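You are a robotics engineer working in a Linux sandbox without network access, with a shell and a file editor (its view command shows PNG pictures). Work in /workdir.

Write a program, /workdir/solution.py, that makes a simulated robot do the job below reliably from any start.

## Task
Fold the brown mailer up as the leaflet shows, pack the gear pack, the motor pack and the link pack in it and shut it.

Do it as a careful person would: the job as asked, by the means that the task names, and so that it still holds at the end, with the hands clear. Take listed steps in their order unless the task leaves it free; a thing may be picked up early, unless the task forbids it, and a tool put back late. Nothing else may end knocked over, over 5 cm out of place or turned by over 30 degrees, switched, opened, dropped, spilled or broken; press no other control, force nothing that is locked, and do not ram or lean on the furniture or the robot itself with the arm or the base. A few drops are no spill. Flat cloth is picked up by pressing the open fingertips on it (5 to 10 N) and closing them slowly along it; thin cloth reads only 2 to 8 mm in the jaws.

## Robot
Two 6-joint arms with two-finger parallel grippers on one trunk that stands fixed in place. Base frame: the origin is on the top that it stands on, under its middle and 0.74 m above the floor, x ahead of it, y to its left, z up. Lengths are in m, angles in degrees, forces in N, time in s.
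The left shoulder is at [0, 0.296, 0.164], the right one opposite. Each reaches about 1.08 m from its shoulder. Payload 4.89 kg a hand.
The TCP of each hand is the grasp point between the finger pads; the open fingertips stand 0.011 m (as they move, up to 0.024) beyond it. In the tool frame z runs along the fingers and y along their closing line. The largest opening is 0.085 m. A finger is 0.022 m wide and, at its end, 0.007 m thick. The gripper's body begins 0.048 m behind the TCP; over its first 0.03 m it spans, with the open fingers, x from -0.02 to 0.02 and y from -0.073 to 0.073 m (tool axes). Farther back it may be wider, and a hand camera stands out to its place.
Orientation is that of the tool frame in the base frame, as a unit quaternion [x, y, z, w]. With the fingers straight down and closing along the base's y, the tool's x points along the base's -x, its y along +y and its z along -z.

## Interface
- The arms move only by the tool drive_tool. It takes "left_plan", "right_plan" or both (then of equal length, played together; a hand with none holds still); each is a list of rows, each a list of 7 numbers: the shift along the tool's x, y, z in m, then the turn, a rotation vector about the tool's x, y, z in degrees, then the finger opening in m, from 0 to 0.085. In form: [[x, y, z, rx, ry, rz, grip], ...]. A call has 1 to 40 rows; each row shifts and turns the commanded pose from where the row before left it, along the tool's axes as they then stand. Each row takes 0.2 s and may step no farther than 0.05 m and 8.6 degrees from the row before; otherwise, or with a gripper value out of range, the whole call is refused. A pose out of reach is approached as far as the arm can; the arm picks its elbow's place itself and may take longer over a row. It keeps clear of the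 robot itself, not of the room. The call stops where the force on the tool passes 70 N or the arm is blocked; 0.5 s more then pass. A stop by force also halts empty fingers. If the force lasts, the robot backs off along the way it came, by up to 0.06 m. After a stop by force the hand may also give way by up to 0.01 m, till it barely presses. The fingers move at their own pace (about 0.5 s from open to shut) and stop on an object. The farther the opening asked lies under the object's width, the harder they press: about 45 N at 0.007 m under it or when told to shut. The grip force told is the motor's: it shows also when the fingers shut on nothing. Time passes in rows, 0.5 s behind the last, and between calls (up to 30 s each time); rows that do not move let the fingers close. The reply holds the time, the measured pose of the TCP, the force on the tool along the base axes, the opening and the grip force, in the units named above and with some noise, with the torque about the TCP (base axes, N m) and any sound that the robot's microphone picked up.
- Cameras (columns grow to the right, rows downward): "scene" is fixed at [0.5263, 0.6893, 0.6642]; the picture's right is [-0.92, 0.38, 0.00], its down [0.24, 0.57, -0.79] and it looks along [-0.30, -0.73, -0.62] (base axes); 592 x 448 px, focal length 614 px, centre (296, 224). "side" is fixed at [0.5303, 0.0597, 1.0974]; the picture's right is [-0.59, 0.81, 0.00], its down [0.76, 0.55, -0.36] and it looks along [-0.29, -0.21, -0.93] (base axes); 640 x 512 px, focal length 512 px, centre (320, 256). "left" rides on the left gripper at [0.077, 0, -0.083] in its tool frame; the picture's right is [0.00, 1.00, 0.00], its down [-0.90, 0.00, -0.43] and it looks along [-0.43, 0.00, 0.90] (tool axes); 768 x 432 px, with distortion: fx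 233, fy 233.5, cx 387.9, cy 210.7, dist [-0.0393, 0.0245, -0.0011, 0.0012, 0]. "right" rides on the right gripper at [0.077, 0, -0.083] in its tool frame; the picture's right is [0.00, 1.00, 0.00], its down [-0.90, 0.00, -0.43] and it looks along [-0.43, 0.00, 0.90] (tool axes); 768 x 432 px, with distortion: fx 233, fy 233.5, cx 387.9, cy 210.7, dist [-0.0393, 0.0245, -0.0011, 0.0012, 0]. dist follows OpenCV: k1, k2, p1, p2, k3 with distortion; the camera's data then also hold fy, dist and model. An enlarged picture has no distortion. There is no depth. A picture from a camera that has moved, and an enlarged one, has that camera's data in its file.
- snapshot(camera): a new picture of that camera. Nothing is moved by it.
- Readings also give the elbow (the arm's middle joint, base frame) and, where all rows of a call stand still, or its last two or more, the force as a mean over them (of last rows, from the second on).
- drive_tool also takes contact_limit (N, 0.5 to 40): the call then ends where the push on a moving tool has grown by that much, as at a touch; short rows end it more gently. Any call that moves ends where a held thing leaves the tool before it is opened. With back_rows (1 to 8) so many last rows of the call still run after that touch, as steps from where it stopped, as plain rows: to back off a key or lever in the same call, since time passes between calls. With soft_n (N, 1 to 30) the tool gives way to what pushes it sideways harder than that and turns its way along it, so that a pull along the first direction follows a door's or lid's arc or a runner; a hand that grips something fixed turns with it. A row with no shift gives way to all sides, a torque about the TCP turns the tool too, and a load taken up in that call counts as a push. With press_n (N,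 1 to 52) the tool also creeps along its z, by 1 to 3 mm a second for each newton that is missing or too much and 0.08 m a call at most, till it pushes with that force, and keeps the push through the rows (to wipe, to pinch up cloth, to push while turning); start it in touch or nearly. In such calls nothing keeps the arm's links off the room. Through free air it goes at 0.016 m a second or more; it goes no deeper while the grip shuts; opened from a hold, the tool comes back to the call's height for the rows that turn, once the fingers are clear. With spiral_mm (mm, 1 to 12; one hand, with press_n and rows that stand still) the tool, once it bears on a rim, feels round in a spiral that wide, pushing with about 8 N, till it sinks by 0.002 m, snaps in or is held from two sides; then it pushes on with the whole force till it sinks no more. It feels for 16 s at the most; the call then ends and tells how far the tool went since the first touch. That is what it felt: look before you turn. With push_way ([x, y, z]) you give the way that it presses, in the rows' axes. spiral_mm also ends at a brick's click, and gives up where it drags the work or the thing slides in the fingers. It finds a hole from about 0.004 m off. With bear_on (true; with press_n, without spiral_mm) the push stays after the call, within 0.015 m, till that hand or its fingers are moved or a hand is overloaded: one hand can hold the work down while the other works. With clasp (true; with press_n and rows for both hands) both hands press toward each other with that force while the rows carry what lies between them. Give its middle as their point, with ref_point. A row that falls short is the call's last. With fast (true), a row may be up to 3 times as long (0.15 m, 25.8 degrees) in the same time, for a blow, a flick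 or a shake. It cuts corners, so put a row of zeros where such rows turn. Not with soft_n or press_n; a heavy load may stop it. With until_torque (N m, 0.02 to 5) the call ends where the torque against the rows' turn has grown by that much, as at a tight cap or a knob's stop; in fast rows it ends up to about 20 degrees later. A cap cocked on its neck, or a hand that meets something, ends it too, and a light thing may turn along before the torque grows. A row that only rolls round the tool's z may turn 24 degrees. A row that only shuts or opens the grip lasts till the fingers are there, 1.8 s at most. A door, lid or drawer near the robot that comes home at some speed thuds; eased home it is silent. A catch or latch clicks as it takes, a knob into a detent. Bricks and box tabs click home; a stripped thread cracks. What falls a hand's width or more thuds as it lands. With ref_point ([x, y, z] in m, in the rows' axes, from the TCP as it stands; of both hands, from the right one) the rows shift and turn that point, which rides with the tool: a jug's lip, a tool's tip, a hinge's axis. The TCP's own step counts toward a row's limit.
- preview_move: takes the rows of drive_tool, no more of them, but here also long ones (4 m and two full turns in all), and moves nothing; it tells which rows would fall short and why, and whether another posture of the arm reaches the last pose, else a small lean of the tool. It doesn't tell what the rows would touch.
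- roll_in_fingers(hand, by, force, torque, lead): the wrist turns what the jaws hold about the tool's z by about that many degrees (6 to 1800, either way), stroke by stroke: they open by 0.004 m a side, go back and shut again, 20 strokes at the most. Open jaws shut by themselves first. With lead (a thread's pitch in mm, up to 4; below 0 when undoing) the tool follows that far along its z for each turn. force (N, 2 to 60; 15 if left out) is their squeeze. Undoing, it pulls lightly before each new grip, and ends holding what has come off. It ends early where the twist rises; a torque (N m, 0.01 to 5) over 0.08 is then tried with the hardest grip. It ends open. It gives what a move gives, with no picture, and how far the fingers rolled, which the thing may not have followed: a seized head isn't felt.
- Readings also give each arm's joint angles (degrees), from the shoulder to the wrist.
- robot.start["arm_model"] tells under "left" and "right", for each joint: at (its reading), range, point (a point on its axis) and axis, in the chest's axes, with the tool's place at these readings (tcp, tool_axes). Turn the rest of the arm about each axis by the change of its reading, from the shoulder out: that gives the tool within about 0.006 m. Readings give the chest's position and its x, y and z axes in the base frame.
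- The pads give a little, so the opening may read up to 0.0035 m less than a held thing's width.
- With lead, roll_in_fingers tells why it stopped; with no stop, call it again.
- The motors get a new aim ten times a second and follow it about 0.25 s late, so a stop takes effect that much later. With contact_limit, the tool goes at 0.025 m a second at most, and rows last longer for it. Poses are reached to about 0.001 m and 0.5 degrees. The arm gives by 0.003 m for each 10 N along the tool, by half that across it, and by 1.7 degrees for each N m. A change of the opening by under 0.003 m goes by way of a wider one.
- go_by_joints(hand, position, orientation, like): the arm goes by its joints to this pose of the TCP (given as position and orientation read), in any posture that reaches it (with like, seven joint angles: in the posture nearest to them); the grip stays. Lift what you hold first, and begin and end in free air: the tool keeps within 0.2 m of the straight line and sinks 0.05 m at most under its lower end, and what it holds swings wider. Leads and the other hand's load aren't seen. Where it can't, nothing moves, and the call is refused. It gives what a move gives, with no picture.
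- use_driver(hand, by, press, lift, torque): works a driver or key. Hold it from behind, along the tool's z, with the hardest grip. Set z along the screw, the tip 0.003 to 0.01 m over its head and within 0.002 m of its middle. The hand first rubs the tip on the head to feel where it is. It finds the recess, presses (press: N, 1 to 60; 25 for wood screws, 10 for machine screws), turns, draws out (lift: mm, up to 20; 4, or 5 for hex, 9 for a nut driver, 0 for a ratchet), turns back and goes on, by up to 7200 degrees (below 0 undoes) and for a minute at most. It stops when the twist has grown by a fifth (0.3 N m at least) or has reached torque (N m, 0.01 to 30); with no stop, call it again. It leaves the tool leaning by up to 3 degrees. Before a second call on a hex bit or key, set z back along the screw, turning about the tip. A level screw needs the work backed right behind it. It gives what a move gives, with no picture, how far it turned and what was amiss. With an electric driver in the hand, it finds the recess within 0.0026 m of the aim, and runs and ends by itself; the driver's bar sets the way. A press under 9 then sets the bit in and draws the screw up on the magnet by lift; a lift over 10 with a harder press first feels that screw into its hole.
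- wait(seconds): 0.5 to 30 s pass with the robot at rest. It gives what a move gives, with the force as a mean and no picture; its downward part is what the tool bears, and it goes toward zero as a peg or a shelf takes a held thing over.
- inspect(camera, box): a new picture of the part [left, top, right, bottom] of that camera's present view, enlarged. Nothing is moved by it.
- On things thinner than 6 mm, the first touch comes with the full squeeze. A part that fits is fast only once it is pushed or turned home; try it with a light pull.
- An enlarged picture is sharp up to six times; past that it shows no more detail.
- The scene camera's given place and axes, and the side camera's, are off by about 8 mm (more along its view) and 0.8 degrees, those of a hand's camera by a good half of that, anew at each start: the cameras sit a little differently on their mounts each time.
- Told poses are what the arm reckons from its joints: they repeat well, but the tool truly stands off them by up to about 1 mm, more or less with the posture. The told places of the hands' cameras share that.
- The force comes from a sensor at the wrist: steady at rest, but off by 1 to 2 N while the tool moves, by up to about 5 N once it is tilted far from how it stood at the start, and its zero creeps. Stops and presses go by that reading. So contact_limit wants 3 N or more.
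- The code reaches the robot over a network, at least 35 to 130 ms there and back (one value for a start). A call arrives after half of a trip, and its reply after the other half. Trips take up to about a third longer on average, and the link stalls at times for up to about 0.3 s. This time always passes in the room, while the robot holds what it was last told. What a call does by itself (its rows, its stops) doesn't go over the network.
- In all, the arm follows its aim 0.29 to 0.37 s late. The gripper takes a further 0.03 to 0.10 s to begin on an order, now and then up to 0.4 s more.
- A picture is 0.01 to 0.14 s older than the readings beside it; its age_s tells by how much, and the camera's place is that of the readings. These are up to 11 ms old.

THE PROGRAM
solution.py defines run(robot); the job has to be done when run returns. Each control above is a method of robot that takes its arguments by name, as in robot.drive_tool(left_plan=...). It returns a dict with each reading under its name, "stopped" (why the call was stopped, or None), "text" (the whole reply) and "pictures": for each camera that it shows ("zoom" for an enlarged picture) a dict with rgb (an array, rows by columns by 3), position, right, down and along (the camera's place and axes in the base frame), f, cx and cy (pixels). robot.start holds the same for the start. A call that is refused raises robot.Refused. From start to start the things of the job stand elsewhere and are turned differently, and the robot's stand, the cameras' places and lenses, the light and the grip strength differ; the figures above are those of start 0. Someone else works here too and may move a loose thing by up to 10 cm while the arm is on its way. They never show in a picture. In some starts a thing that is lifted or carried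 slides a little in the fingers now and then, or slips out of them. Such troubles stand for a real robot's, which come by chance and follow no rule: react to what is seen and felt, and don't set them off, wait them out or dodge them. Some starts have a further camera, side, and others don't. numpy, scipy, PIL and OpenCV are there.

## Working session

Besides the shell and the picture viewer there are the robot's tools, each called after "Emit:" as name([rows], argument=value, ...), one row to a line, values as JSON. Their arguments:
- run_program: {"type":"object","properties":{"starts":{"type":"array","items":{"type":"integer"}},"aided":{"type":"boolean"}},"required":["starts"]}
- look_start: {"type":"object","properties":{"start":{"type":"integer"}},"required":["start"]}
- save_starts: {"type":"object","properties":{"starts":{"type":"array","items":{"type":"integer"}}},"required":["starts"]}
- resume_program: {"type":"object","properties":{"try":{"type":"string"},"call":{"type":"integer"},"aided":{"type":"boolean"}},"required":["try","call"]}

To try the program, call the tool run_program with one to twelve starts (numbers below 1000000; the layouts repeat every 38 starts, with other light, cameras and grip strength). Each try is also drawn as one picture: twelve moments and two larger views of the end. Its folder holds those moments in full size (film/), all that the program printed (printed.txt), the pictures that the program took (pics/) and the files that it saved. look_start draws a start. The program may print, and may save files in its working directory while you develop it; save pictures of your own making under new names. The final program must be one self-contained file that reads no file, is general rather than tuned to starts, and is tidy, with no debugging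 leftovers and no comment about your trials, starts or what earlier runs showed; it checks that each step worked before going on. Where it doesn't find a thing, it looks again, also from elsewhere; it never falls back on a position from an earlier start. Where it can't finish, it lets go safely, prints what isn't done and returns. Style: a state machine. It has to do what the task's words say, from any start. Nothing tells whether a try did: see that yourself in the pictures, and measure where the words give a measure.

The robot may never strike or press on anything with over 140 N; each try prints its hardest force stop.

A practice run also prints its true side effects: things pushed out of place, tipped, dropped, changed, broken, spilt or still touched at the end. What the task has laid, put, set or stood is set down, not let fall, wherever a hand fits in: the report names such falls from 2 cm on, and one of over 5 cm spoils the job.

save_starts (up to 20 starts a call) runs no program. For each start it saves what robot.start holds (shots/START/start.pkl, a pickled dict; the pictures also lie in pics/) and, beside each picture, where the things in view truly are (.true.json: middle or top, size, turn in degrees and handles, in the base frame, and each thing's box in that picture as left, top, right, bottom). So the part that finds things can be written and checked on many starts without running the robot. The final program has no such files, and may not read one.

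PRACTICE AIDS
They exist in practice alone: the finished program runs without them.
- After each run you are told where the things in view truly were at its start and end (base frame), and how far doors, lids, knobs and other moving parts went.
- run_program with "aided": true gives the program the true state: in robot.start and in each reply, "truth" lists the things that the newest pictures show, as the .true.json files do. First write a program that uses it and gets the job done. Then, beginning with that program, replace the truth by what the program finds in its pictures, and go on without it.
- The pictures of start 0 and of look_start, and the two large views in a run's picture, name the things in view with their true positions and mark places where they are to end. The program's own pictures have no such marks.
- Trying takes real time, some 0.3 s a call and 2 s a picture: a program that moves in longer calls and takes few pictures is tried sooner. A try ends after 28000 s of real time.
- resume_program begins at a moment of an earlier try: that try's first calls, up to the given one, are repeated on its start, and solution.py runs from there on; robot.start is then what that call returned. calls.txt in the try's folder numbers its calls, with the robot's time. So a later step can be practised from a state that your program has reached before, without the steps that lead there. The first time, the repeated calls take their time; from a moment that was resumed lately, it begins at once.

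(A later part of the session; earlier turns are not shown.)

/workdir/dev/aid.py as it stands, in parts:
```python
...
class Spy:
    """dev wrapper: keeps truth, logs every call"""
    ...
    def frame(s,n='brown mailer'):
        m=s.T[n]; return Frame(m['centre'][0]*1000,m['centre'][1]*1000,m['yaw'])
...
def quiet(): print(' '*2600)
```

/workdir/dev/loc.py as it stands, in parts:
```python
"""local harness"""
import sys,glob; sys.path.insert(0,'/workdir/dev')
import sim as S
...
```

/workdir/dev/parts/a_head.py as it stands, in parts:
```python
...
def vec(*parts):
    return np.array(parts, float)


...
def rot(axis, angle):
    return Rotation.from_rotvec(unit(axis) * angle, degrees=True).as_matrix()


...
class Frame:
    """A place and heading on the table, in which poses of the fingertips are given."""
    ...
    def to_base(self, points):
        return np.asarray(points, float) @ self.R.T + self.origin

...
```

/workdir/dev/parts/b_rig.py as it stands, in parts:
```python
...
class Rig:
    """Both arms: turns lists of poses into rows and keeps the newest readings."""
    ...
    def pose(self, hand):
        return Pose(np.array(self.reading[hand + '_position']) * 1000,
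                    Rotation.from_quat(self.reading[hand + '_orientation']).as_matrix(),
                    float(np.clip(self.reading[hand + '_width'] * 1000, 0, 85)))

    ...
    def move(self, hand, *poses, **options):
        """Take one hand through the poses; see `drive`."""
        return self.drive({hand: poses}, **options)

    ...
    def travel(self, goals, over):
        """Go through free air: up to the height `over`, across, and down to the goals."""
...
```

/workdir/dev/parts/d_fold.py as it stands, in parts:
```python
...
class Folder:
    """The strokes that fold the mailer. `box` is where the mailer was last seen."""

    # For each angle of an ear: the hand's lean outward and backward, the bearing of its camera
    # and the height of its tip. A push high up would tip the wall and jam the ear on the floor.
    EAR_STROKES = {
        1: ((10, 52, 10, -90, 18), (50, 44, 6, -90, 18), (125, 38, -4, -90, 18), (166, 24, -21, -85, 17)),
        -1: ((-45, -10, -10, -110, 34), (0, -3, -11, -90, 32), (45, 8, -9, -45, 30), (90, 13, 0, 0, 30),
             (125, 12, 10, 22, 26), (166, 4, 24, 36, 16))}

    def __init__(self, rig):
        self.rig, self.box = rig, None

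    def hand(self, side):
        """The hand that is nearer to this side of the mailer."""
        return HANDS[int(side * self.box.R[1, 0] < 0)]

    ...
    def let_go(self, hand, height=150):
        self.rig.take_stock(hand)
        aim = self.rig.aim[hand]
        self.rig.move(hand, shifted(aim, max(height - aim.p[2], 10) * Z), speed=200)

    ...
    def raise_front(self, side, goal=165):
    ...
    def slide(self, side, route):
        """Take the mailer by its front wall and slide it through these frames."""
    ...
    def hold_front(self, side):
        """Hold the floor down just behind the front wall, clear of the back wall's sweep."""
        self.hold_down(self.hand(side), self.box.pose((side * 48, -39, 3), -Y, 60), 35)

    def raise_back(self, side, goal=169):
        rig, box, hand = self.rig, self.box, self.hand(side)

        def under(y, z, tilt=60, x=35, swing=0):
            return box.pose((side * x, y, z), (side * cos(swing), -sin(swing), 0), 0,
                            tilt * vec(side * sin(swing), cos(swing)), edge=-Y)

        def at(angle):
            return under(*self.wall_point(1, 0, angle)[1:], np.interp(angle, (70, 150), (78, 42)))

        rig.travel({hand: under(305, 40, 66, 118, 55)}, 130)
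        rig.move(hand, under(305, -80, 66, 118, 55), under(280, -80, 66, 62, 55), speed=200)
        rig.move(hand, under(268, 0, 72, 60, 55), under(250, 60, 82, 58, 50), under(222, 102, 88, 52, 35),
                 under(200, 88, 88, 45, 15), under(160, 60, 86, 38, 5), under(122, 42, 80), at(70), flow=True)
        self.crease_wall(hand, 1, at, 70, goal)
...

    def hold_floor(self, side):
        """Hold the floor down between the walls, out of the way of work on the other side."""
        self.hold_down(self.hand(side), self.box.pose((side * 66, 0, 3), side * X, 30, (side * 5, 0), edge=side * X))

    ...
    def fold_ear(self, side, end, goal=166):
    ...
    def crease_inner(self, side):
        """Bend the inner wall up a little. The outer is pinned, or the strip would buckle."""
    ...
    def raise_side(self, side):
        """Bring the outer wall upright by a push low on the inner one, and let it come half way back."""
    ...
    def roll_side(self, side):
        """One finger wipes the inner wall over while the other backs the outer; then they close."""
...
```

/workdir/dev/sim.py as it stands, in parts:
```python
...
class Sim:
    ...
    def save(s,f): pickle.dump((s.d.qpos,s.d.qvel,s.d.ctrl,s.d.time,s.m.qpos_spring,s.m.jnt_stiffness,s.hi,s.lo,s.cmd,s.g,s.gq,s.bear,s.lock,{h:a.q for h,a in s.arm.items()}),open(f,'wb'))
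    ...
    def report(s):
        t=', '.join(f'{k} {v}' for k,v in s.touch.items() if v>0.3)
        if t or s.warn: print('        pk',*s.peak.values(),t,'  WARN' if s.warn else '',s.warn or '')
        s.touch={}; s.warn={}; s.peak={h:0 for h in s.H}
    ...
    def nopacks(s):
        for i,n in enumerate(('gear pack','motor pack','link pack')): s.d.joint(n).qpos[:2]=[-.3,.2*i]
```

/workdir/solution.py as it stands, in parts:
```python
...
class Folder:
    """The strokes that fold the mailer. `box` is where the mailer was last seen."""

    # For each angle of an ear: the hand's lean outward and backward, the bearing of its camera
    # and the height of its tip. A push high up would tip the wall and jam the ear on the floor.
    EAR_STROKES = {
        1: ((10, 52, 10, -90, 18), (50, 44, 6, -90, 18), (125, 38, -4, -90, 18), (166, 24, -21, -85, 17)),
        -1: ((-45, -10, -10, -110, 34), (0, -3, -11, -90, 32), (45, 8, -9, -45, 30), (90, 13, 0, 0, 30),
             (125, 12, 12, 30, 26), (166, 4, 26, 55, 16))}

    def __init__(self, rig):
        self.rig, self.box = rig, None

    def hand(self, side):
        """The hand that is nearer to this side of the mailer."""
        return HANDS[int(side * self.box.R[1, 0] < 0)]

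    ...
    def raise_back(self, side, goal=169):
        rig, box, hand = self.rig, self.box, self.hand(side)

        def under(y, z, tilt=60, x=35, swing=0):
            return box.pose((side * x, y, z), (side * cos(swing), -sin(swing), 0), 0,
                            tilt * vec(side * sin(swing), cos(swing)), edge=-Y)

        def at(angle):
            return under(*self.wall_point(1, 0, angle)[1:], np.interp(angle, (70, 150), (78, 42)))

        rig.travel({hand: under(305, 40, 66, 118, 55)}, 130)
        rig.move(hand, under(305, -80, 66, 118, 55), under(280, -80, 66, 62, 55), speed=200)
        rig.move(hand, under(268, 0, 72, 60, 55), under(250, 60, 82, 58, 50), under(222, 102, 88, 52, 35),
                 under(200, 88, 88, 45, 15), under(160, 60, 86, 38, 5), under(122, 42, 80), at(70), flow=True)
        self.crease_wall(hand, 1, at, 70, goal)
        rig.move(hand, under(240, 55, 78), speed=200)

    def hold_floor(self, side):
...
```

View /tmp/s.png

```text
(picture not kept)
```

```bash
cd /workdir && python3 - <<'EOF'
p='dev/parts/d_fold.py'; s=open(p).read()
s=s.replace('''        rig.move(hand, under(240, 55, 78), speed=200)
''','''        rig.move(hand, under(200, 55, 78, 60), under(230, 60, 78, 250), speed=200)
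        rig.move(hand, box.pose((side * 280, 150, 90), side * X, 0, (0, 35)),
                 box.pose((side * 250, 0, 110), vec(side, -1, 0)), speed=300, turn=100, fast=True, flow=True)
''')
s=s.replace("(125, 12, 12, 30, 26), (166, 4, 26, 55, 16))","(125, 12, 10, 22, 26), (166, 4, 24, 36, 16))")
open(p,'w').write(s)
EOF
cat > dev/e.py <<'EOF'

def stage1(spy,rig,F):
    rig.travel({'left':F.box.pose((120,-160,150),Y)},150)
    F.raise_front(1,162)
    F.let_go('right',120)
    W=Frame(0,0,0)
    rig.travel({'left':W.pose((330,330,200),-X)},200)
    F.box=b=spy.frame(); c0=b.to_base((0,57,0)); c1=vec(310+57,0,0)
    route=[]
    for k in np.linspace(0,1,30):
        yaw=b.yaw+(270-b.yaw)*k; c=c0+(c1-c0)*min(1,4*k); o=c-rot(Z,yaw)@(0,57,0); route.append(Frame(o[0],o[1],yaw))
    h=F.slide(1,route)
    F.box=spy.frame()
    F.hold_front(-1)
    rig.move(h,rig.aim[h]._replace(grip=30)); F.let_go(h)
    F.box=spy.frame()
    F.raise_back(1,165)
def hold(spy,rig,F,side):
    F.box=spy.frame(); F.let_go(F.hand(side),110); F.hold_floor(side); F.box=spy.frame()
def away(spy,rig,F,side):
    h=F.hand(side); F.let_go(h,110); rig.travel({h:F.box.pose((side*230,-20,110),vec(side,-1,0))},110)
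def ears(spy,rig,F,side):
    hold(spy,rig,F,-side)
    F.fold_ear(side,-1); F.fold_ear(side,1)
def sides(spy,rig,F,side):
    F.let_go(F.hand(-side),110); F.box=spy.frame(); F.crease_inner(side); hold(spy,rig,F,-side); F.raise_side(side); F.roll_side(side)
def stage2(spy,rig,F):
    ears(spy,rig,F,1); away(spy,rig,F,-1); ears(spy,rig,F,-1)
def stage3(spy,rig,F):
    sides(spy,rig,F,-1); away(spy,rig,F,1); sides(spy,rig,F,1)
def run(robot):
    spy=Spy(robot); rig=Rig(spy); F=Folder(rig); F.box=spy.frame()
    try:
        stage1(spy,rig,F); stage2(spy,rig,F); stage3(spy,rig,F)
        away(spy,rig,F,-1)
    except Trouble as e: print('TROUBLE',e)
    quiet()
EOF
cat > /tmp/t12.py <<'EOF'
import sys; sys.path.insert(0,'/workdir/dev')
from loc import *
exec(open('/workdir/dev/e.py').read())
s=Sim(34,edge=.43); s.nopacks(); spy=Spy(s,False); rig=Rig(spy); F=Folder(rig); F.box=spy.frame()
stage1(spy,rig,F); s.report(); s.save('/tmp/st2.pkl')
spy.log=True;spy.after=s.report
stage2(spy,rig,F); s.save('/tmp/st3.pkl')
stage3(spy,rig,F); s.save('/tmp/st4.pkl')
EOF
time python3 /tmp/t12.py 2>&1 | sed 's/[a-z]* pad.|base [0-9.]*,*//g' | cut -c1-250 | grep -v 'pk [0-9. ]*$'
```

```text
        pk 32.9 36.8  right pada|back wall 9.2, left pada|table 0.4, left padb|table 1.6, left pada|front wall 4.6, left padb|front wall 5.5, right pada|front wall 12.9, right padb|front wall 12.8,   right folla|tuck flap 0.7, right pada|lid 3.9, lef
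32 57s let_go L(-48.0,-38.5,91.7) F(-0,-0,0) w60   | brown(310,0,2,-90,0) gear (-300,0,8,108,0) motor(-300,200,8,-139,0) link (-300,400,8,-103,0) FW=88 BW=89 L=-48 LFE=-45 LBE=-45 RFE=-45 RBE=-45
33 60s hold_down L(-55.0,-0.0,34.0) F(0,0,-0) w30   | 
34 61s hold_down L(-55.0,-0.0,6.0) F(0,0,-0) w30   | 
35 62s hold_down L(-55.3,0.0,3.8) F(1,0,28) w30   | brown(310,0,1,-90,0)
36 64s fold_ear R(115.2,-115.4,89.0) F(0,0,0) w0   | 
37 65s fold_ear R(115.2,-115.4,34.0) F(0,0,-0) w0   | 
38 70s fold_ear R(61.9,-41.6,16.4) F(1,2,1) w0   | FW=84 RFE=163
        pk 28.2 6.2   right padb|right front ear 2.3, right pada|right front ear 3.9  
39 73s fold_ear R(161.9,-39.7,100.0) F(0,-0,0) w0   | FW=88 RFE=74
        pk 28.2 5.8   right pada|right front ear 2.5, right padb|right front ear 0.4  
40 75s fold_ear R(189.9,140.4,28.0) F(-0,-0,-0) w0   | 
41 76s fold_ear R(139.9,140.4,18.0) F(-0,-0,-0) w0   | 
42 80s fold_ear R(62.0,42.7,17.4) F(1,-2,1) w0   | BW=84 RBE=163
        pk 28.2 6.1   right padb|right back ear 0.7, right pada|right back ear 4.6  
43 82s fold_ear R(151.1,13.2,88.0) F(0,0,0) w0   | BW=89 RBE=74
        pk 28.2 10.8   right pada|right back ear 3.2  
44 84s let_go L(-55.1,0.1,86.7) F(-0,-0,0) w30   | brown(310,0,2,-90,0)
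45 85s away L(-229.6,-19.9,110.0) F(0,0,0) w0   | 
46 86s let_go R(151.1,13.2,98.0) F(0,0,0) w0   | 
47 88s hold_down R(55.0,0.0,34.0) F(-0,-0,-0) w30   | 
48 89s hold_down R(55.0,0.0,6.0) F(-0,-0,-0) w30   | 
49 91s hold_down R(55.3,-0.0,3.8) F(-1,0,28) w30   | brown(310,0,1,-90,0)
50 93s fold_ear L(-115.3,-115.4,89.0) F(-0,0,0) w0   | 
51 94s fold_ear L(-115.3,-115.4,34.0) F(-0,0,-0) w0   | 
52 98s fold_ear L(-62.1,-41.6,16.5) F(-1,2,1) w0   | FW=83 LFE=163
        pk 6.2 28.2   left pada|left front ear 0.6, left padb|left front ear 4.0  
53 102s fold_ear L(-162.0,-39.6,100.0) F(-0,-0,0) w0   | FW=86 LFE=74
        pk 5.6 28.2   left padb|left front ear 2.5, left pada|left front ear 0.4  
54 104s fold_ear L(-190.0,140.5,28.0) F(0,-0,-0) w0   | 
55 105s fold_ear L(-140.0,140.5,18.0) F(0,-0,-0) w0   | 
56 108s fold_ear L(-62.2,42.6,17.7) F(-1,-2,2) w0   | FW=88 BW=81 LBE=162
        pk 6.1 28.2   left pada|left back ear 0.7, left padb|left back ear 3.5, left cam|front wall 0.5  
57 111s fold_ear L(-151.1,13.1,88.0) F(-0,0,0) w0   | FW=86 BW=86 LBE=73
        pk 10.8 28.2   left padb|left back ear 2.4  
58 112s let_go R(55.1,0.0,86.7) F(0,0,0) w30   | brown(310,0,2,-90,0)
59 115s crease_inner L(-289.0,-0.0,40.0) F(0,-0,-0) w0   | 
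60 116s hold_down R(-160.9,0.0,34.5) F(-0,0,-0) w60   | 
61 117s hold_down R(-160.9,0.0,6.5) F(-0,-0,-0) w60   | 
62 119s hold_down R(-160.5,-0.0,4.7) F(-1,-0,33) w61   | brown(310,-1,2,-90,0) LWT=1
        pk 0 32.9 right pada|left outer wall 8.2, right padb|left outer wall 8.2  
63 120s catch_edge L(-277.2,-0.0,5.0) F(-0,0,-0) w0   | 
        pk 6.2 32.7 right pada|left outer wall 8.2, right padb|left outer wall 8.2  
64 121s catch_edge L(-277.2,-0.0,0.1) F(-0,-0,0) w0 TOUCH  | 
        pk 3.1 32.6 right pada|left outer wall 8.2, right padb|left outer wall 8.1, left pada|table 0.4, left padb|table 0.6  
65 123s catch_edge L(-270.0,-0.0,0.1) F(-1,-0,0) w0 TOUCH  | 
        pk 5.9 32.5 right pada|left outer wall 8.1, right padb|left outer wall 8.1, left pada|left inner wall 2.5, left padb|left inner wall 2.5  
66 124s catch_edge L(-269.9,-0.0,0.1) F(-10,-0,0) w0   | 
        pk 13.0 32.6 right pada|left outer wall 8.1, right padb|left outer wall 8.1, left pada|left inner wall 4.1, left padb|left inner wall 4.1, left padb|table 0.8, left pada|table 0.6  
67 126s catch_edge L(-243.9,-0.0,50.2) F(-0,0,-0) w0   | brown(310,-2,2,-90,0) LWT=26 LIW=24
        pk 16.0 32.4 right pada|left outer wall 8.1, right padb|left outer wall 8.1, left pada|left inner wall 7.9, left padb|left inner wall 7.9  
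68 129s crease_inner L(-280.9,-0.0,33.9) F(-0,-0,0) w0   | LWT=19 LIW=15
        pk 6.7 32.5 right pada|left outer wall 8.2, right padb|left outer wall 8.2, left pada|left inner wall 0.6, left padb|left inner wall 0.6  
69 130s let_go R(-161.5,-0.0,91.9) F(0,0,0) w60   | LWT=18
        pk 0 8.7 right pada|left outer wall 3.3, right padb|left outer wall 3.3  
70 132s hold_down R(55.0,0.0,34.0) F(-0,-0,-0) w30   | 
71 133s hold_down R(55.0,0.0,6.0) F(-0,-0,-0) w30   | 
72 134s hold_down R(55.3,-0.0,3.8) F(-1,0,28) w30   | brown(310,-2,1,-90,0)
73 136s raise_side L(-211.6,-0.0,33.3) F(-1,-0,0) w0   | LOW=4 LWT=31 LIW=28
        pk 5.6 28.3   left pada|left inner wall 0.6, left padb|left inner wall 0.6, left folla|left inner wall 0.5, left follb|left inner wall 0.6, left linka|left inner wall 0.6, left linkb|left inner wall 0.6  
74 139s raise_side L(-82.5,-0.0,88.4) F(-1,-0,1) w0   | FW=83 BW=79 LFE=89 LBE=89 LOW=88 LWT=42 LIW=35
        pk 7.4 28.2   left linka|left inner wall 1.0, left pada|left inner wall 0.8, left linkb|left inner wall 1.1, left padb|left inner wall 0.8  
75 141s raise_side L(-211.8,-0.0,65.2) F(0,0,-0) w0   | FW=85 BW=82 LFE=82 LBE=78 LOW=42 LWT=18 LIW=15
        pk 8.2 28.1   left pada|left inner wall 0.4, left padb|left inner wall 0.4  
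76 143s roll_side L(-227.9,-0.0,58.5) F(0,0,0) w52   | 
77 146s roll_side L(-87.3,-0.0,63.4) F(-2,-0,2) w52   | FW=83 BW=79 LFE=90 LBE=91 LOW=89 LWT=54 LIW=46
        pk 6.1 28.1   left padb|left inner wall 1.0, left pada|left outer wall 0.9  
78 147s roll_side L(-90.8,-0.0,34.1) F(-1,-0,3) w40   | FW=84 BW=81 LBE=90 LWT=63 LIW=82
        pk 8.2 28.1   left pada|left outer wall 2.7, left padb|left inner wall 1.3  
79 149s roll_side L(-104.2,-0.0,30.9) F(3,-0,-1) w12   | BW=84 LOW=89 LWT=80 LIW=97
        pk 7.1 28.2   left pada|left outer wall 2.4, left padb|left inner wall 1.6  
80 150s roll_side L(-105.5,-0.0,30.9) F(-0,-0,-0) w9  chest axes click | FW=85 BW=85 LWT=90 LIW=90
        pk 8.9 28.2   left pada|left outer wall 13.6, left padb|left inner wall 15.4  
81 150s roll_side L(-102.4,-0.0,31.1) F(-0,0,-0) w26   | 
        pk 1.4 28.1   left pada|left outer wall 12.2, left padb|left inner wall 12.5  
82 152s let_go L(-102.4,-0.0,126.4) F(-0,-0,0) w26   | 
83 153s let_go R(55.0,-0.0,86.7) F(0,0,0) w30   | brown(310,-2,2,-90,0)
84 154s away R(229.5,-20.0,110.0) F(-0,0,0) w0   | 
85 155s let_go L(-102.4,-0.0,136.4) F(-0,-0,0) w26   | 
86 157s crease_inner R(289.0,0.0,40.0) F(-0,0,-0) w0   | 
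87 159s hold_down L(160.9,-0.0,34.5) F(0,0,-0) w60   | 
88 160s hold_down L(160.9,-0.0,6.5) F(0,0,-0) w60   | 
89 161s hold_down L(160.4,0.0,4.7) F(1,-0,33) w61   | RWT=1
        pk 32.9 0 left pada|right outer wall 8.2, left padb|right outer wall 8.2  
90 162s catch_edge R(277.1,0.0,5.0) F(0,-0,-0) w0   | 
        pk 32.7 6.2 left pada|right outer wall 8.2, left padb|right outer wall 8.2  
91 164s catch_edge R(277.2,0.0,0.1) F(-0,0,0) w0 TOUCH  | 
        pk 32.6 3.1 left pada|right outer wall 8.1, left padb|right outer wall 8.1, right pada|table 0.4, right padb|table 0.6  
92 165s catch_edge R(270.0,0.0,0.1) F(1,-0,0) w0 TOUCH  | 
        pk 32.5 6.2 left pada|right outer wall 8.1, left padb|right outer wall 8.1, right pada|table 1.6, right padb|table 1.8, right pada|right inner wall 2.6, right padb|right inner wall 2.6  
93 166s catch_edge R(270.0,0.0,0.1) F(10,-0,0) w0   | 
        pk 32.6 13.2 left pada|right outer wall 8.1, left padb|right outer wall 8.1, right pada|right inner wall 4.1, right padb|right inner wall 4.1, right padb|table 1.2  
94 168s catch_edge R(244.0,0.0,50.2) F(1,0,-0) w0   | brown(310,-1,2,-90,0) RWT=26 RIW=24
        pk 32.4 16.0 left pada|right outer wall 8.1, left padb|right outer wall 8.1, right pada|right inner wall 7.9, right padb|right inner wall 7.9  
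95 171s crease_inner R(280.9,0.0,33.9) F(0,0,0) w0   | RWT=19 RIW=15
        pk 32.5 6.7 left pada|right outer wall 8.2, left padb|right outer wall 8.2, right pada|right inner wall 0.6, right padb|right inner wall 0.6  
96 172s let_go L(161.5,0.0,91.9) F(-0,0,0) w60   | RWT=18
        pk 8.7 0 left pada|right outer wall 3.3, left padb|right outer wall 3.3  
97 174s hold_down L(-55.0,-0.0,34.0) F(0,0,-0) w30   | FW=86
98 175s hold_down L(-55.0,-0.0,6.0) F(0,0,-0) w30   | 
99 177s hold_down L(-55.3,0.0,3.7) F(1,0,28) w30   | brown(310,-1,1,-90,0)
100 178s raise_side R(211.6,0.0,33.3) F(1,0,0) w0   | ROW=4 RWT=31 RIW=28
        pk 28.2 5.6   right pada|right inner wall 0.6, right padb|right inner wall 0.6, right folla|right inner wall 0.9, right follb|right inner wall 0.9, right linka|right inner wall 1.0, right linkb|right inner wall 1.0  
101 181s raise_side R(82.2,0.0,88.1) F(0,0,-0) w0   | FW=85 ROW=10 RWT=26 RIW=24
        pk 28.2 7.4   right linka|right inner wall 1.0, right pada|right inner wall 0.8, right linkb|right inner wall 1.1, right padb|right inner wall 0.9  
102 184s raise_side R(211.7,0.0,65.3) F(-0,0,0) w0   | ROW=7 RWT=24 RIW=22
103 185s roll_side R(227.8,0.0,58.5) F(-0,0,0) w52   | RWT=26 RIW=23
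        pk 28.2 2.1   right padb|right inner wall 1.5  
104 188s roll_side R(87.3,0.0,63.2) F(2,-0,2) w52   | brown(310,0,1,-90,0) FW=87 RFE=90 RBE=90 ROW=20 RWT=78 RIW=68
        pk 28.1 6.1   right padb|right inner wall 2.2  
105 189s roll_side R(90.9,0.0,33.6) F(1,-0,2) w40   | RFE=88 RBE=88 ROW=11 RWT=82 RIW=79
        pk 28.1 3.9   right padb|right inner wall 1.3  
106 191s roll_side R(104.8,0.0,31.5) F(1,-0,1) w12   | RFE=87 RBE=87 ROW=9 RIW=80
        pk 28.1 2.3   right padb|right inner wall 1.0  
107 192s roll_side R(105.7,0.0,31.5) F(1,-0,2) w4   | RFE=89 RBE=89 ROW=13 RWT=83
        pk 28.1 2.1   right padb|right inner wall 1.6  
108 193s roll_side R(102.4,0.0,31.6) F(0,-0,2) w26   | RFE=83 RBE=83 ROW=2 RWT=81 RIW=81
        pk 28.1 2.5   right padb|right inner wall 1.7  
109 194s let_go R(102.6,0.0,125.9) F(0,-0,0) w26   | FW=86 RFE=74 RBE=74 ROW=7 RWT=41 RIW=41
        pk 28.1 9.3   right padb|right inner wall 1.0, right padb|right back ear 0.7  
real	0m24.292s
user	0m24.306s
sys	0m0.072s
```

```bash
cd /workdir && python3 - <<'EOF'
p='dev/e.py'; s=open(p).read()
s=s.replace("F.raise_side(side); F.roll_side(side)","F.raise_side(side)")
s=s.replace("    sides(spy,rig,F,-1); away(spy,rig,F,1); sides(spy,rig,F,1)","    sides(spy,rig,F,-1); away(spy,rig,F,1); F.let_go('left',170); sides(spy,rig,F,1); F.roll_side(1)\n    F.let_go('left',170); rig.travel({'left':F.box.pose((-215,0,66),-X,0,(-24,0))},170); hold(spy,rig,F,1); F.roll_side(-1)")
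s=s.replace("        away(spy,rig,F,-1)\n","        away(spy,rig,F,1)\n")
open(p,'w').write(s)
EOF
python3 /tmp/t12.py 2>&1 | grep -v '^ *pk' | cut -c1-250 | tail -24;  python3 /tmp/t12.py 2>&1 | grep -B1 WARN | cut -c1-100,200-900; dev/build dev/e.py
```

```text
93 167s hold_down L(-55.3,0.0,3.7) F(1,0,28) w30   | brown(310,-1,1,-90,0)
94 169s raise_side R(211.6,0.0,33.3) F(1,0,0) w0   | ROW=4 RWT=31 RIW=27
95 172s raise_side R(82.5,0.0,88.4) F(1,0,1) w0   | brown(310,0,1,-90,0) FW=80 BW=78 LFE=76 LBE=74 RFE=89 RBE=89 ROW=88 RWT=42 RIW=35
96 174s raise_side R(211.8,0.0,65.2) F(-0,-0,-0) w0   | FW=81 BW=79 LFE=77 LBE=75 LOW=40 RFE=78 RBE=76 ROW=42 RWT=18 RIW=15
97 175s roll_side R(227.9,0.0,58.5) F(-0,0,0) w52   | 
98 178s roll_side R(87.5,0.0,63.5) F(2,0,2) w52   | FW=80 BW=77 LBE=73 LOW=41 RFE=89 RBE=92 ROW=88 RWT=53 RIW=47
99 180s roll_side R(91.0,0.0,34.3) F(1,0,4) w40   | FW=81 BW=80 LBE=75 LOW=40 RBE=90 RWT=55 RIW=90
100 182s roll_side R(104.1,0.0,30.9) F(-3,0,-1) w12   | FW=83 BW=83 LBE=77 LOW=35 ROW=90 RWT=73 RIW=104
101 183s roll_side R(105.5,0.0,30.9) F(0,0,-0) w9  chest axes click | FW=85 BW=85 LOW=30 RWT=90 RIW=90
102 183s roll_side R(102.5,0.0,31.1) F(0,-0,-0) w26   | 
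103 184s let_go R(102.5,0.0,126.4) F(0,-0,0) w26   | LFE=78 LBE=78 LOW=32
104 186s let_go L(-54.9,0.0,146.7) F(-0,0,0) w30   | brown(310,0,2,-90,0) LOW=33
105 188s stage3 L(-214.4,0.0,66.0) F(0,0,-0) w0   | LFE=79 LBE=79 LOW=34
106 188s let_go R(102.5,0.0,136.4) F(0,-0,0) w26   | 
107 191s hold_down R(55.0,0.0,34.0) F(-0,-0,-0) w30   | LOW=35
108 192s hold_down R(55.0,0.0,6.0) F(-0,-0,-0) w30   | 
109 193s hold_down R(55.3,-0.0,3.7) F(-1,-0,28) w30   | brown(310,0,1,-90,0)
110 195s roll_side L(-227.8,-0.0,58.5) F(0,0,0) w52   | 
111 198s roll_side L(-86.9,-0.0,63.1) F(-1,-0,2) w52   | LFE=90 LBE=90 LOW=90 LWT=55 LIW=44
112 199s roll_side L(-90.6,-0.0,33.7) F(-1,-0,2) w40   | LOW=89 LWT=76 LIW=69
113 201s roll_side L(-104.2,-0.0,30.9) F(2,-0,-0) w12   | LWT=86 LIW=91
114 202s roll_side L(-105.5,-0.0,30.9) F(-1,-0,0) w9  chest axes click | brown(310,-1,1,-90,0) LWT=90 LIW=90
115 203s roll_side L(-102.4,-0.0,31.0) F(-0,0,-0) w26   | LOW=90
116 204s let_go L(-102.4,-0.0,126.4) F(0,0,0) w26   | 
        pk 32.9 36.8 right padb|base 9.5, right pada|back wall 9.2, left pada|table 0.4, left padb|tb|front wall 12.8, left pada|base 5.2, left padb|base 5.4, right folla|tuck flap 0.7, right pada|lid 3.9, left body|tuck flap 1.1, right padb|back wall 22.9, left body|lid 1.3   WARN {'right w2-table': -20}
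637 solution.py
```

Emit:
run_program(starts=[19,34,32], aided=true)

```text
start 19: the program ran to its end; ended at 256 s after 131 calls; force stops 0; side effects: none; picture: runs/013_start19/film.png
truly, at the start (base frame, m): brown mailer middle [0.294, 0.0, 0.002], turned 101.0 degrees; gear pack middle [0.261, -0.406, 0.008], turned 73.0 degrees; brown mailer inside top [0.29, -0.001, 0.003], turned 101.0 degrees; motor pack middle [0.108, 0.204, 0.009], turned 45.0 degrees; link pack middle [0.272, 0.443, 0.008], turned 160.0 degrees; brown mailer left front ear middle [0.42, -0.113, 0.002], turned to -0.0 degrees (shut 90.0, open 0.0); brown mailer front wall middle [0.395, 0.02, 0.002], turned to 0.0 degrees (shut 90.0, open 0.0); brown mailer right front ear middle [0.368, 0.152, 0.002], turned to -0.0 degrees (shut 90.0, open 0.0); brown mailer left outer wall middle [0.322, -0.143, 0.002], turned to 0.0 degrees (shut 90.0, open 0.0); brown mailer left wall top middle [0.33, -0.182, 0.002], turned to 0.0 degrees (shut 90.0, open 0.0); brown mailer left inner wall middle [0.338, -0.22, 0.002], turned to 0.0 degrees (shut 90.0, open 0.0); brown mailer right inner wall middle [0.251, 0.22, 0.002], turned to 0.0 degrees (shut 90.0, open 0.0); brown mailer right wall top middle [0.258, 0.181, 0.002], turned to 0.0 degrees (shut 90.0, open 0.0); brown mailer right outer wall middle [0.266, 0.142, 0.002], turned to -0.0 degrees (shut 90.0, open 0.0)
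truly, at the end (base frame, m): brown mailer middle [0.312, 0.001, 0.002], turned -90.0 degrees; gear pack middle [0.261, -0.406, 0.008], turned 73.0 degrees; brown mailer inside top [0.316, 0.001, 0.003], turned -90.0 degrees; motor pack middle [0.108, 0.204, 0.009], turned 45.0 degrees; link pack middle [0.272, 0.443, 0.008], turned 160.0 degrees; brown mailer left inner wall middle [0.312, 0.145, 0.101], turned to 51.5 degrees (shut 90.0, open 0.0); brown mailer left wall top middle [0.312, 0.154, 0.064], turned to 1.4 degrees (shut 90.0, open 0.0); brown mailer left back ear middle [0.368, 0.111, 0.046], turned to 79.9 degrees (shut 90.0, open 0.0); brown mailer left front ear middle [0.26, 0.11, 0.045], turned to 81.4 degrees (shut 90.0, open 0.0); brown mailer left outer wall middle [0.312, 0.131, 0.031], turned to 54.6 degrees (shut 90.0, open 0.0); brown mailer right inner wall middle [0.313, -0.223, 0.003], turned to 0.0 degrees (shut 90.0, open 0.0); brown mailer right wall top middle [0.313, -0.184, 0.002], turned to 0.8 degrees (shut 90.0, open 0.0); brown mailer right front ear middle [0.26, -0.112, 0.045], turned to 74.4 degrees (shut 90.0, open 0.0); brown mailer right outer wall middle [0.313, -0.144, 0.002], turned to 0.3 degrees (shut 90.0, open 0.0); brown mailer right back ear middle [0.368, -0.108, 0.046], turned to 81.9 degrees (shut 90.0, open 0.0); brown mailer left lid wing middle [0.472, 0.126, 0.093], turned to 0.2 degrees (shut 90.0, open 0.0)
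truly, parts that move: brown mailer left front ear turns from 90 (shut) to 0 (open) degrees: -0 at the start, -72.2 to 160.4 on the way, 81.4 at the end; brown mailer front wall turns from 90 (shut) to 0 (open) degrees: 0 at the start, 0 to 161.1 on the way, 68 at the end; brown mailer right front ear turns from 90 (shut) to 0 (open) degrees: -0 at the start, -72.2 to 162 on the way, 74.4 at the end; brown mailer left outer wall turns from 90 (shut) to 0 (open) degrees: 0 at the start, -0.1 to 98.5 on the way, 54.6 at the end; brown mailer left wall top turns from 90 (shut) to 0 (open) degrees: 0 at the start, 0 to 13.8 on the way, 1.4 at the end; brown mailer left inner wall turns from 90 (shut) to 0 (open) degrees: 0 at the start, -0.2 to 89.6 on the way, 51.5 at the end; brown mailer right inner wall turns from 90 (shut) to 0 (open) degrees: 0 at the start, 0 to 0 on the way, 0 at the end; brown mailer right wall top turns from 90 (shut) to 0 (open) degrees: 0 at the start, 0 to 0.9 on the way, 0.8 at the end

start 34: the program ran to its end; ended at 63 s after 30 calls; force stops 1, the hardest at 70 N; side effects: order is still touched; order back is still touched; order lid is still touched; picture: runs/013_start34/film.png
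truly, at the start (base frame, m): brown mailer middle [0.26, -0.001, 0.002], turned 99.0 degrees; gear pack middle [0.228, -0.367, 0.008], turned 108.0 degrees; brown mailer inside top [0.256, -0.002, 0.003], turned 99.0 degrees; motor pack middle [0.28, 0.397, 0.009], turned -139.0 degrees; link pack middle [0.035, 0.277, 0.008], turned -103.0 degrees; brown mailer left front ear middle [0.382, -0.118, 0.002], turned to -0.0 degrees (shut 90.0, open 0.0); brown mailer front wall middle [0.361, 0.016, 0.002], turned to 0.0 degrees (shut 90.0, open 0.0); brown mailer left outer wall middle [0.283, -0.144, 0.002], turned to 0.0 degrees (shut 90.0, open 0.0); brown mailer left wall top middle [0.289, -0.183, 0.002], turned to 0.0 degrees (shut 90.0, open 0.0); brown mailer left inner wall middle [0.296, -0.222, 0.002], turned to 0.0 degrees (shut 90.0, open 0.0); brown mailer right front ear middle [0.338, 0.149, 0.002], turned to -0.0 degrees (shut 90.0, open 0.0)
truly, at the end (base frame, m): brown mailer middle [0.312, -0.001, 0.002], turned -89.0 degrees; gear pack middle [0.228, -0.367, 0.008], turned 108.0 degrees; brown mailer inside top [0.316, -0.001, 0.003], turned -89.0 degrees; motor pack middle [0.28, 0.397, 0.009], turned -139.0 degrees; link pack middle [0.035, 0.277, 0.008], turned -103.0 degrees; brown mailer back wall middle [0.344, -0.001, 0.014], turned to 159.4 degrees (shut 90.0, open 0.0); brown mailer front wall middle [0.241, -0.001, 0.037], turned to 81.8 degrees (shut 90.0, open 0.0); brown mailer lid middle [0.323, -0.001, 0.091], turned to -80.9 degrees (shut 90.0, open 0.0); brown mailer right back ear middle [0.357, -0.113, 0.041], turned to -74.5 degrees (shut 90.0, open 0.0); brown mailer left front ear middle [0.222, 0.128, 0.034],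 turned to -35.4 degrees (shut 90.0, open 0.0); brown mailer right lid wing middle [0.325, -0.125, 0.092], turned to 0.1 degrees (shut 90.0, open 0.0); brown mailer left outer wall middle [0.311, 0.144, 0.002], turned to 0.0 degrees (shut 90.0, open 0.0); brown mailer left back ear middle [0.355, 0.113, 0.041], turned to -74.5 degrees (shut 90.0, open 0.0); brown mailer left lid wing middle [0.322, 0.124, 0.092], turned to 0.2 degrees (shut 90.0, open 0.0); brown mailer right outer wall middle [0.314, -0.146, 0.002], turned to 0.1 degrees (shut 90.0, open 0.0); brown mailer left wall top middle [0.311, 0.184, 0.002], turned to 0.0 degrees (shut 90.0, open 0.0)
truly, parts that move: brown mailer left front ear turns from 90 (shut) to 0 (open) degrees: -0 at the start, -72.1 to -0 on the way, -35.4 at the end; brown mailer front wall turns from 90 (shut) to 0 (open) degrees: 0 at the start, 0 to 161 on the way, 81.8 at the end; brown mailer left outer wall turns from 90 (shut) to 0 (open) degrees: 0 at the start, 0 to 0.6 on the way, 0 at the end; brown mailer left wall top turns from 90 (shut) to 0 (open) degrees: 0 at the start, 0 to 0 on the way, 0 at the end; brown mailer left inner wall turns from 90 (shut) to 0 (open) degrees: 0 at the start, 0 to 0 on the way, 0 at the end; brown mailer right front ear turns from 90 (shut) to 0 (open) degrees: -0 at the start, -72.1 to -0 on the way, -35.6 at the end; brown mailer right outer wall turns from 90 (shut) to 0 (open) degrees: -0 at the start, -0 to 0.1 on the way, 0.1 at the end; brown mailer right wall top turns from 90 (shut) to 0 (open) degrees: 0 at the start, 0 to 0 on the way, 0 at the end

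start 32: the program ran to its end; ended at 35 s after 19 calls; force stops 0; side effects: none; picture: runs/013_start32/film.png
truly, at the start (base frame, m): brown mailer middle [0.31, 0.023, 0.002], turned 84.0 degrees; gear pack middle [0.245, -0.377, 0.008], turned -107.0 degrees; brown mailer inside top [0.306, 0.024, 0.003], turned 84.0 degrees; motor pack middle [0.26, 0.385, 0.009], turned -122.0 degrees; link pack middle [0.156, 0.295, 0.008], turned 139.0 degrees; brown mailer left front ear middle [0.398, -0.121, 0.002], turned to -0.0 degrees (shut 90.0, open 0.0); brown mailer front wall middle [0.413, 0.013, 0.002], turned to 0.0 degrees (shut 90.0, open 0.0); brown mailer right inner wall middle [0.332, 0.246, 0.002], turned to 0.0 degrees (shut 90.0, open 0.0); brown mailer right wall top middle [0.329, 0.207, 0.002], turned to 0.0 degrees (shut 90.0, open 0.0); brown mailer right front ear middle [0.425, 0.148, 0.002], turned to -0.0 degrees (shut 90.0, open 0.0); brown mailer left outer wall middle [0.296, -0.121, 0.002], turned to 0.0 degrees (shut 90.0, open 0.0); brown mailer left wall top middle [0.292, -0.161, 0.002], turned to 0.0 degrees (shut 90.0, open 0.0); brown mailer left inner wall middle [0.288, -0.2, 0.002], turned to 0.0 degrees (shut 90.0, open 0.0); brown mailer right outer wall middle [0.325, 0.167, 0.002], turned to -0.0 degrees (shut 90.0, open 0.0)
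truly, at the end (base frame, m): brown mailer middle [0.31, 0.024, 0.002], turned 85.0 degrees; gear pack middle [0.245, -0.377, 0.008], turned -107.0 degrees; brown mailer inside top [0.306, 0.024, 0.003], turned 85.0 degrees; motor pack middle [0.26, 0.385, 0.009], turned -122.0 degrees; link pack middle [0.156, 0.295, 0.008], turned 139.0 degrees; brown mailer right front ear middle [0.42, 0.149, 0.018], turned to -0.0 degrees (shut 90.0, open 0.0); brown mailer front wall middle [0.408, 0.014, 0.018], turned to 27.2 degrees (shut 90.0, open 0.0); brown mailer right outer wall middle [0.324, 0.168, 0.002], turned to 0.0 degrees (shut 90.0, open 0.0); brown mailer right wall top middle [0.328, 0.208, 0.002], turned to -0.0 degrees (shut 90.0, open 0.0); brown mailer right inner wall middle [0.332, 0.247, 0.002], turned to -0.0 degrees (shut 90.0, open 0.0); brown mailer right back ear middle [0.222, 0.168, 0.002], turned to 0.0 degrees (shut 90.0, open 0.0); brown mailer back wall middle [0.207, 0.033, 0.002], turned to -0.0 degrees (shut 90.0, open 0.0); brown mailer left front ear middle [0.395, -0.12, 0.018], turned to 0.0 degrees (shut 90.0, open 0.0); brown mailer left outer wall middle [0.296, -0.121, 0.002], turned to 0.0 degrees (shut 90.0, open 0.0); brown mailer right lid wing middle [0.118, 0.167, 0.002], turned to 0.1 degrees (shut 90.0, open 0.0); brown mailer left back ear middle [0.196, -0.101, 0.002], turned to 0.1 degrees (shut 90.0, open 0.0)
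truly, parts that move: brown mailer left front ear turns from 90 (shut) to 0 (open) degrees: -0 at the start, -0 to -0 on the way, 0 at the end; brown mailer front wall turns from 90 (shut) to 0 (open) degrees: 0 at the start, 0 to 51.3 on the way, 27.2 at the end; brown mailer right inner wall turns from 90 (shut) to 0 (open) degrees: 0 at the start, 0 to 0 on the way, -0 at the end; brown mailer right wall top turns from 90 (shut) to 0 (open) degrees: 0 at the start, 0 to 0 on the way, -0 at the end; brown mailer right front ear turns from 90 (shut) to 0 (open) degrees: -0 at the start, -0 to -0 on the way, -0 at the end; brown mailer left outer wall turns from 90 (shut) to 0 (open) degrees: 0 at the start, 0 to 0 on the way, 0 at the end; brown mailer left wall top turns from 90 (shut) to 0 (open) degrees: 0 at the start, 0 to 0 on the way, -0 at the end; brown mailer left inner wall turns from 90 (shut) to 0 (open) degrees: 0 at the start, 0 to 0 on the way, -0 at the end
```

```bash
cd /workdir && W=200 dev/p 3 | grep -v '| *$'
```

```text
== /workdir/runs/013_start19/
1 2s stage1 L(120.3,-160.0,149.4) F(0,0,1) w0   | brown(294,0,2,101,0) gear (261,-406,8,73,0) motor(108,204,9,45,0) link (272,443,8,160,0)
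10 18s catch_edge L(45.0,-121.8,57.7) F(-0,-7,4) w0   | FW=52
11 20s crease_wall L(44.2,-22.6,20.7) F(5,-0,27) w0   | LFE=-72 FW=161 RFE=-72
12 22s crease_wall L(44.4,-101.5,58.0) F(0,0,0) w0   | LFE=-36 FW=82 RFE=-36
19 34s slide R(78.5,-65.7,47.0) F(-1,-0,0) w3   | brown(295,0,2,101,0) FW=90
20 40s slide R(77.5,-66.3,47.6) F(0,0,-0) w3   | brown(310,0,2,-90,0)
21 42s hold_down L(-46.1,-39.2,33.4) F(0,-1,0) w61   | brown(310,1,2,-90,0)
23 44s hold_down L(-47.4,-38.8,2.4) F(-3,-5,34) w62   | brown(310,0,2,-90,0)
24 46s stage1 R(77.9,-66.3,47.0) F(0,0,0) w30   | FW=82
28 56s raise_back R(37.6,86.9,50.8) F(-2,6,-0) w0   | brown(312,1,2,-89,0) BW=70
29 59s crease_wall R(36.4,18.5,18.7) F(5,12,43) w0   | brown(311,1,2,-90,0) RBE=-76 BW=162 LBE=-76 L=-84
30 61s crease_wall R(35.7,86.4,51.1) F(-0,1,0) w0   | RBE=-37 BW=82 LBE=-37 L=-39 TF=-1
39 79s fold_ear R(114.8,-115.3,36.2) F(1,1,0) w0   | brown(311,0,2,-90,0)
40 84s fold_ear R(61.0,-41.5,17.9) F(1,1,0) w0   | RFE=162
41 88s fold_ear R(161.3,-39.3,101.0) F(1,-0,-0) w0   | RFE=82
43 91s fold_ear R(138.6,140.0,18.3) F(-1,-1,-0) w0   | brown(312,0,2,-90,0)
44 95s fold_ear R(60.9,42.9,18.7) F(1,-2,-0) w0   | RBE=162
45 97s fold_ear R(149.8,13.5,88.9) F(-1,-2,-0) w0   | RBE=82
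46 98s let_go L(-56.2,-0.6,14.4) F(-0,-0,1) w30 stopped in row 3 (left hand): the held thing left the tool; the commanded pose is now the   | BW=80
52 108s hold_down R(55.2,0.4,3.4) F(4,-2,28) w31   | BW=82
55 116s fold_ear L(-61.2,-42.6,15.9) F(-0,0,0) w0   | brown(312,1,2,-90,0) LFE=160 FW=79
56 120s fold_ear L(-160.9,-40.0,99.3) F(0,1,0) w0   | LFE=81 FW=77
59 127s fold_ear L(-60.5,42.4,16.7) F(-1,1,1) w0   | BW=60 LBE=157
60 130s fold_ear L(-149.3,12.7,87.6) F(1,1,-0) w0   | LBE=80
66 140s hold_down R(-160.6,0.7,4.1) F(7,-2,35) w63   | LWT=1
71 148s catch_edge L(-244.0,0.2,50.1) F(-5,2,4) w0   | LWT=14 LIW=36
72 151s crease_inner L(-279.2,-0.7,33.1) F(1,1,0) w0   | LWT=2 LIW=30
73 152s let_go R(-160.0,-0.1,14.4) F(0,0,0) w63 stopped in row 3 (right hand): the held thing left the tool; the commanded pose is now the  | LWT=1
78 161s raise_side L(-211.3,-0.8,32.2) F(-2,1,-0) w0   | LOW=8 LWT=7 LIW=48
79 164s raise_side L(-81.6,-1.2,87.3) F(-2,-1,3) w0   | LFE=109 LOW=94 LWT=12 LIW=59 LBE=99
80 166s raise_side L(-211.1,-0.4,64.7) F(0,0,0) w0   | LFE=81 LOW=44 LWT=1 LIW=30 LBE=80
89 180s hold_down L(161.6,0.3,3.2) F(-6,-3,34) w63   | RWT=1
106 213s roll_side R(89.7,1.9,33.0) F(1,3,2) w40   | FW=80 RFE=80
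107 215s roll_side R(103.9,2.3,31.3) F(1,5,4) w12   | FW=81
108 216s roll_side R(104.7,2.2,31.8) F(1,5,2) w4   | RFE=83
109 218s roll_side R(102.3,1.2,30.9) F(1,3,2) w27   | RFE=74
110 219s let_go R(102.5,-0.1,125.2) F(1,0,-0) w26   | FW=77
119 236s roll_side L(-86.6,0.0,65.8) F(-0,-1,11) w55   | LFE=97 FW=74 LOW=92 LWT=10 LIW=71 LBE=98
120 238s roll_side L(-89.2,1.4,53.8) F(-3,-1,6) w44 stopped in row 4 (left hand): the held thing left the tool; the commanded pose is now the   | LFE=119 FW=73 LOW=97 LIW=70 BW=60 LBE=104
121 239s roll_side L(-87.6,1.7,50.0) F(-12,-7,47) w46   | LFE=121 FW=71 LOW=98 LIW=73 BW=61 LBE=107
122 241s roll_side L(-90.1,1.8,50.1) F(-11,-1,8) w40 stopped in row 6 (left hand): the held thing left the tool; the commanded pose is now the   | LFE=118 FW=69 LWT=5 LIW=81
123 242s roll_side L(-93.2,1.9,49.6) F(-7,-1,6) w35 stopped in row 3 (left hand): the held thing left the tool; the commanded pose is now the   | LFE=115 FW=68 LWT=3 LIW=85 BW=62
124 243s roll_side L(-93.5,1.9,48.8) F(16,-8,47) w35   | LFE=116 LWT=4
125 249s roll_side L(-94.8,2.5,47.5) F(12,-5,44) w35   | LFE=111 LOW=97 LWT=3 LIW=90 BW=64 LBE=106
127 251s let_go L(-96.1,0.8,94.2) F(-0,0,1) w36 stopped in row 2 (left hand): the held thing left the tool; the commanded pose is now the   | LFE=84 LOW=76 LWT=5 LIW=71 LBE=82
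128 252s let_go L(-96.1,2.1,127.7) F(0,0,-0) w36   | LFE=81 LOW=58 LWT=1 LIW=53 LBE=80
129 253s let_go R(55.3,0.2,20.4) F(1,-0,0) w33 stopped in row 3 (right hand): the held thing left the tool; the commanded pose is now the  | LOW=55 LIW=52
== /workdir/runs/013_start32/
1 2s stage1 L(119.9,-159.3,149.8) F(0,-0,0) w0   | brown(310,23,2,84,0) gear (245,-377,8,-107,0) motor(260,385,9,-122,0) link (156,295,8,139,0)
10 18s catch_edge L(41.7,-121.6,59.0) F(-1,-8,4) w0   | brown(310,24,2,85,0) FW=51
11 20s crease_wall L(43.5,-21.1,10.4) F(-1,-0,0) w0   | FW=27
TROUBLE the fingers did not close on the front wall
== /workdir/runs/013_start34/
1 3s stage1 L(120.6,-160.7,149.6) F(-0,-0,0) w0   | brown(260,-1,2,99,0) gear (228,-367,8,108,0) motor(280,397,9,-139,0) link (35,277,8,-103,0)
10 20s catch_edge L(44.7,-122.0,58.7) F(0,-8,4) w0   | brown(259,-1,2,99,0) FW=53
11 23s crease_wall L(44.3,-23.4,20.9) F(5,1,28) w0   | LFE=-72 FW=161 RFE=-72
12 25s crease_wall L(45.2,-102.6,57.4) F(-0,-0,0) w0   | LFE=-36 FW=82 RFE=-36
14 27s let_go R(-50.1,67.4,96.2) F(-1,-0,-0) w85   | brown(260,-1,2,99,0)
19 37s slide R(77.4,-66.0,46.6) F(-1,0,0) w3   | brown(261,0,2,99,0) FW=90
20 42s slide R(76.0,-66.5,48.4) F(0,1,0) w3   | brown(311,-2,3,-90,1) BW=-1
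21 44s hold_down L(-47.0,-39.5,34.0) F(0,0,1) w60   | brown(311,-1,3,-90,1)
23 47s hold_down L(-46.7,-39.2,2.5) F(-2,-7,34) w63   | brown(311,-1,2,-90,0) BW=-0
24 49s stage1 R(77.5,-66.8,47.3) F(0,-0,0) w30   | FW=82
28 59s raise_back R(36.1,87.0,50.0) F(-0,4,-0) w0   | brown(313,-1,2,-89,0) BW=70
29 61s crease_wall R(35.4,18.6,18.6) F(4,12,41) w0   | brown(312,-1,2,-89,0) RBE=-76 BW=162 LBE=-76 L=-84
30 63s crease_wall R(35.4,19.8,21.0) F(0,4,11) w0 stopped in row 2 (right hand): the force on the tool passed its limit at 70 N (the reading  | RBE=-75 BW=160 LBE=-75 L=-81
TROUBLE stopped in row 2 (right hand): the force on the tool passed its limit at 70 N (the readings are from after the stop); the commanded pose is now the measured one
```

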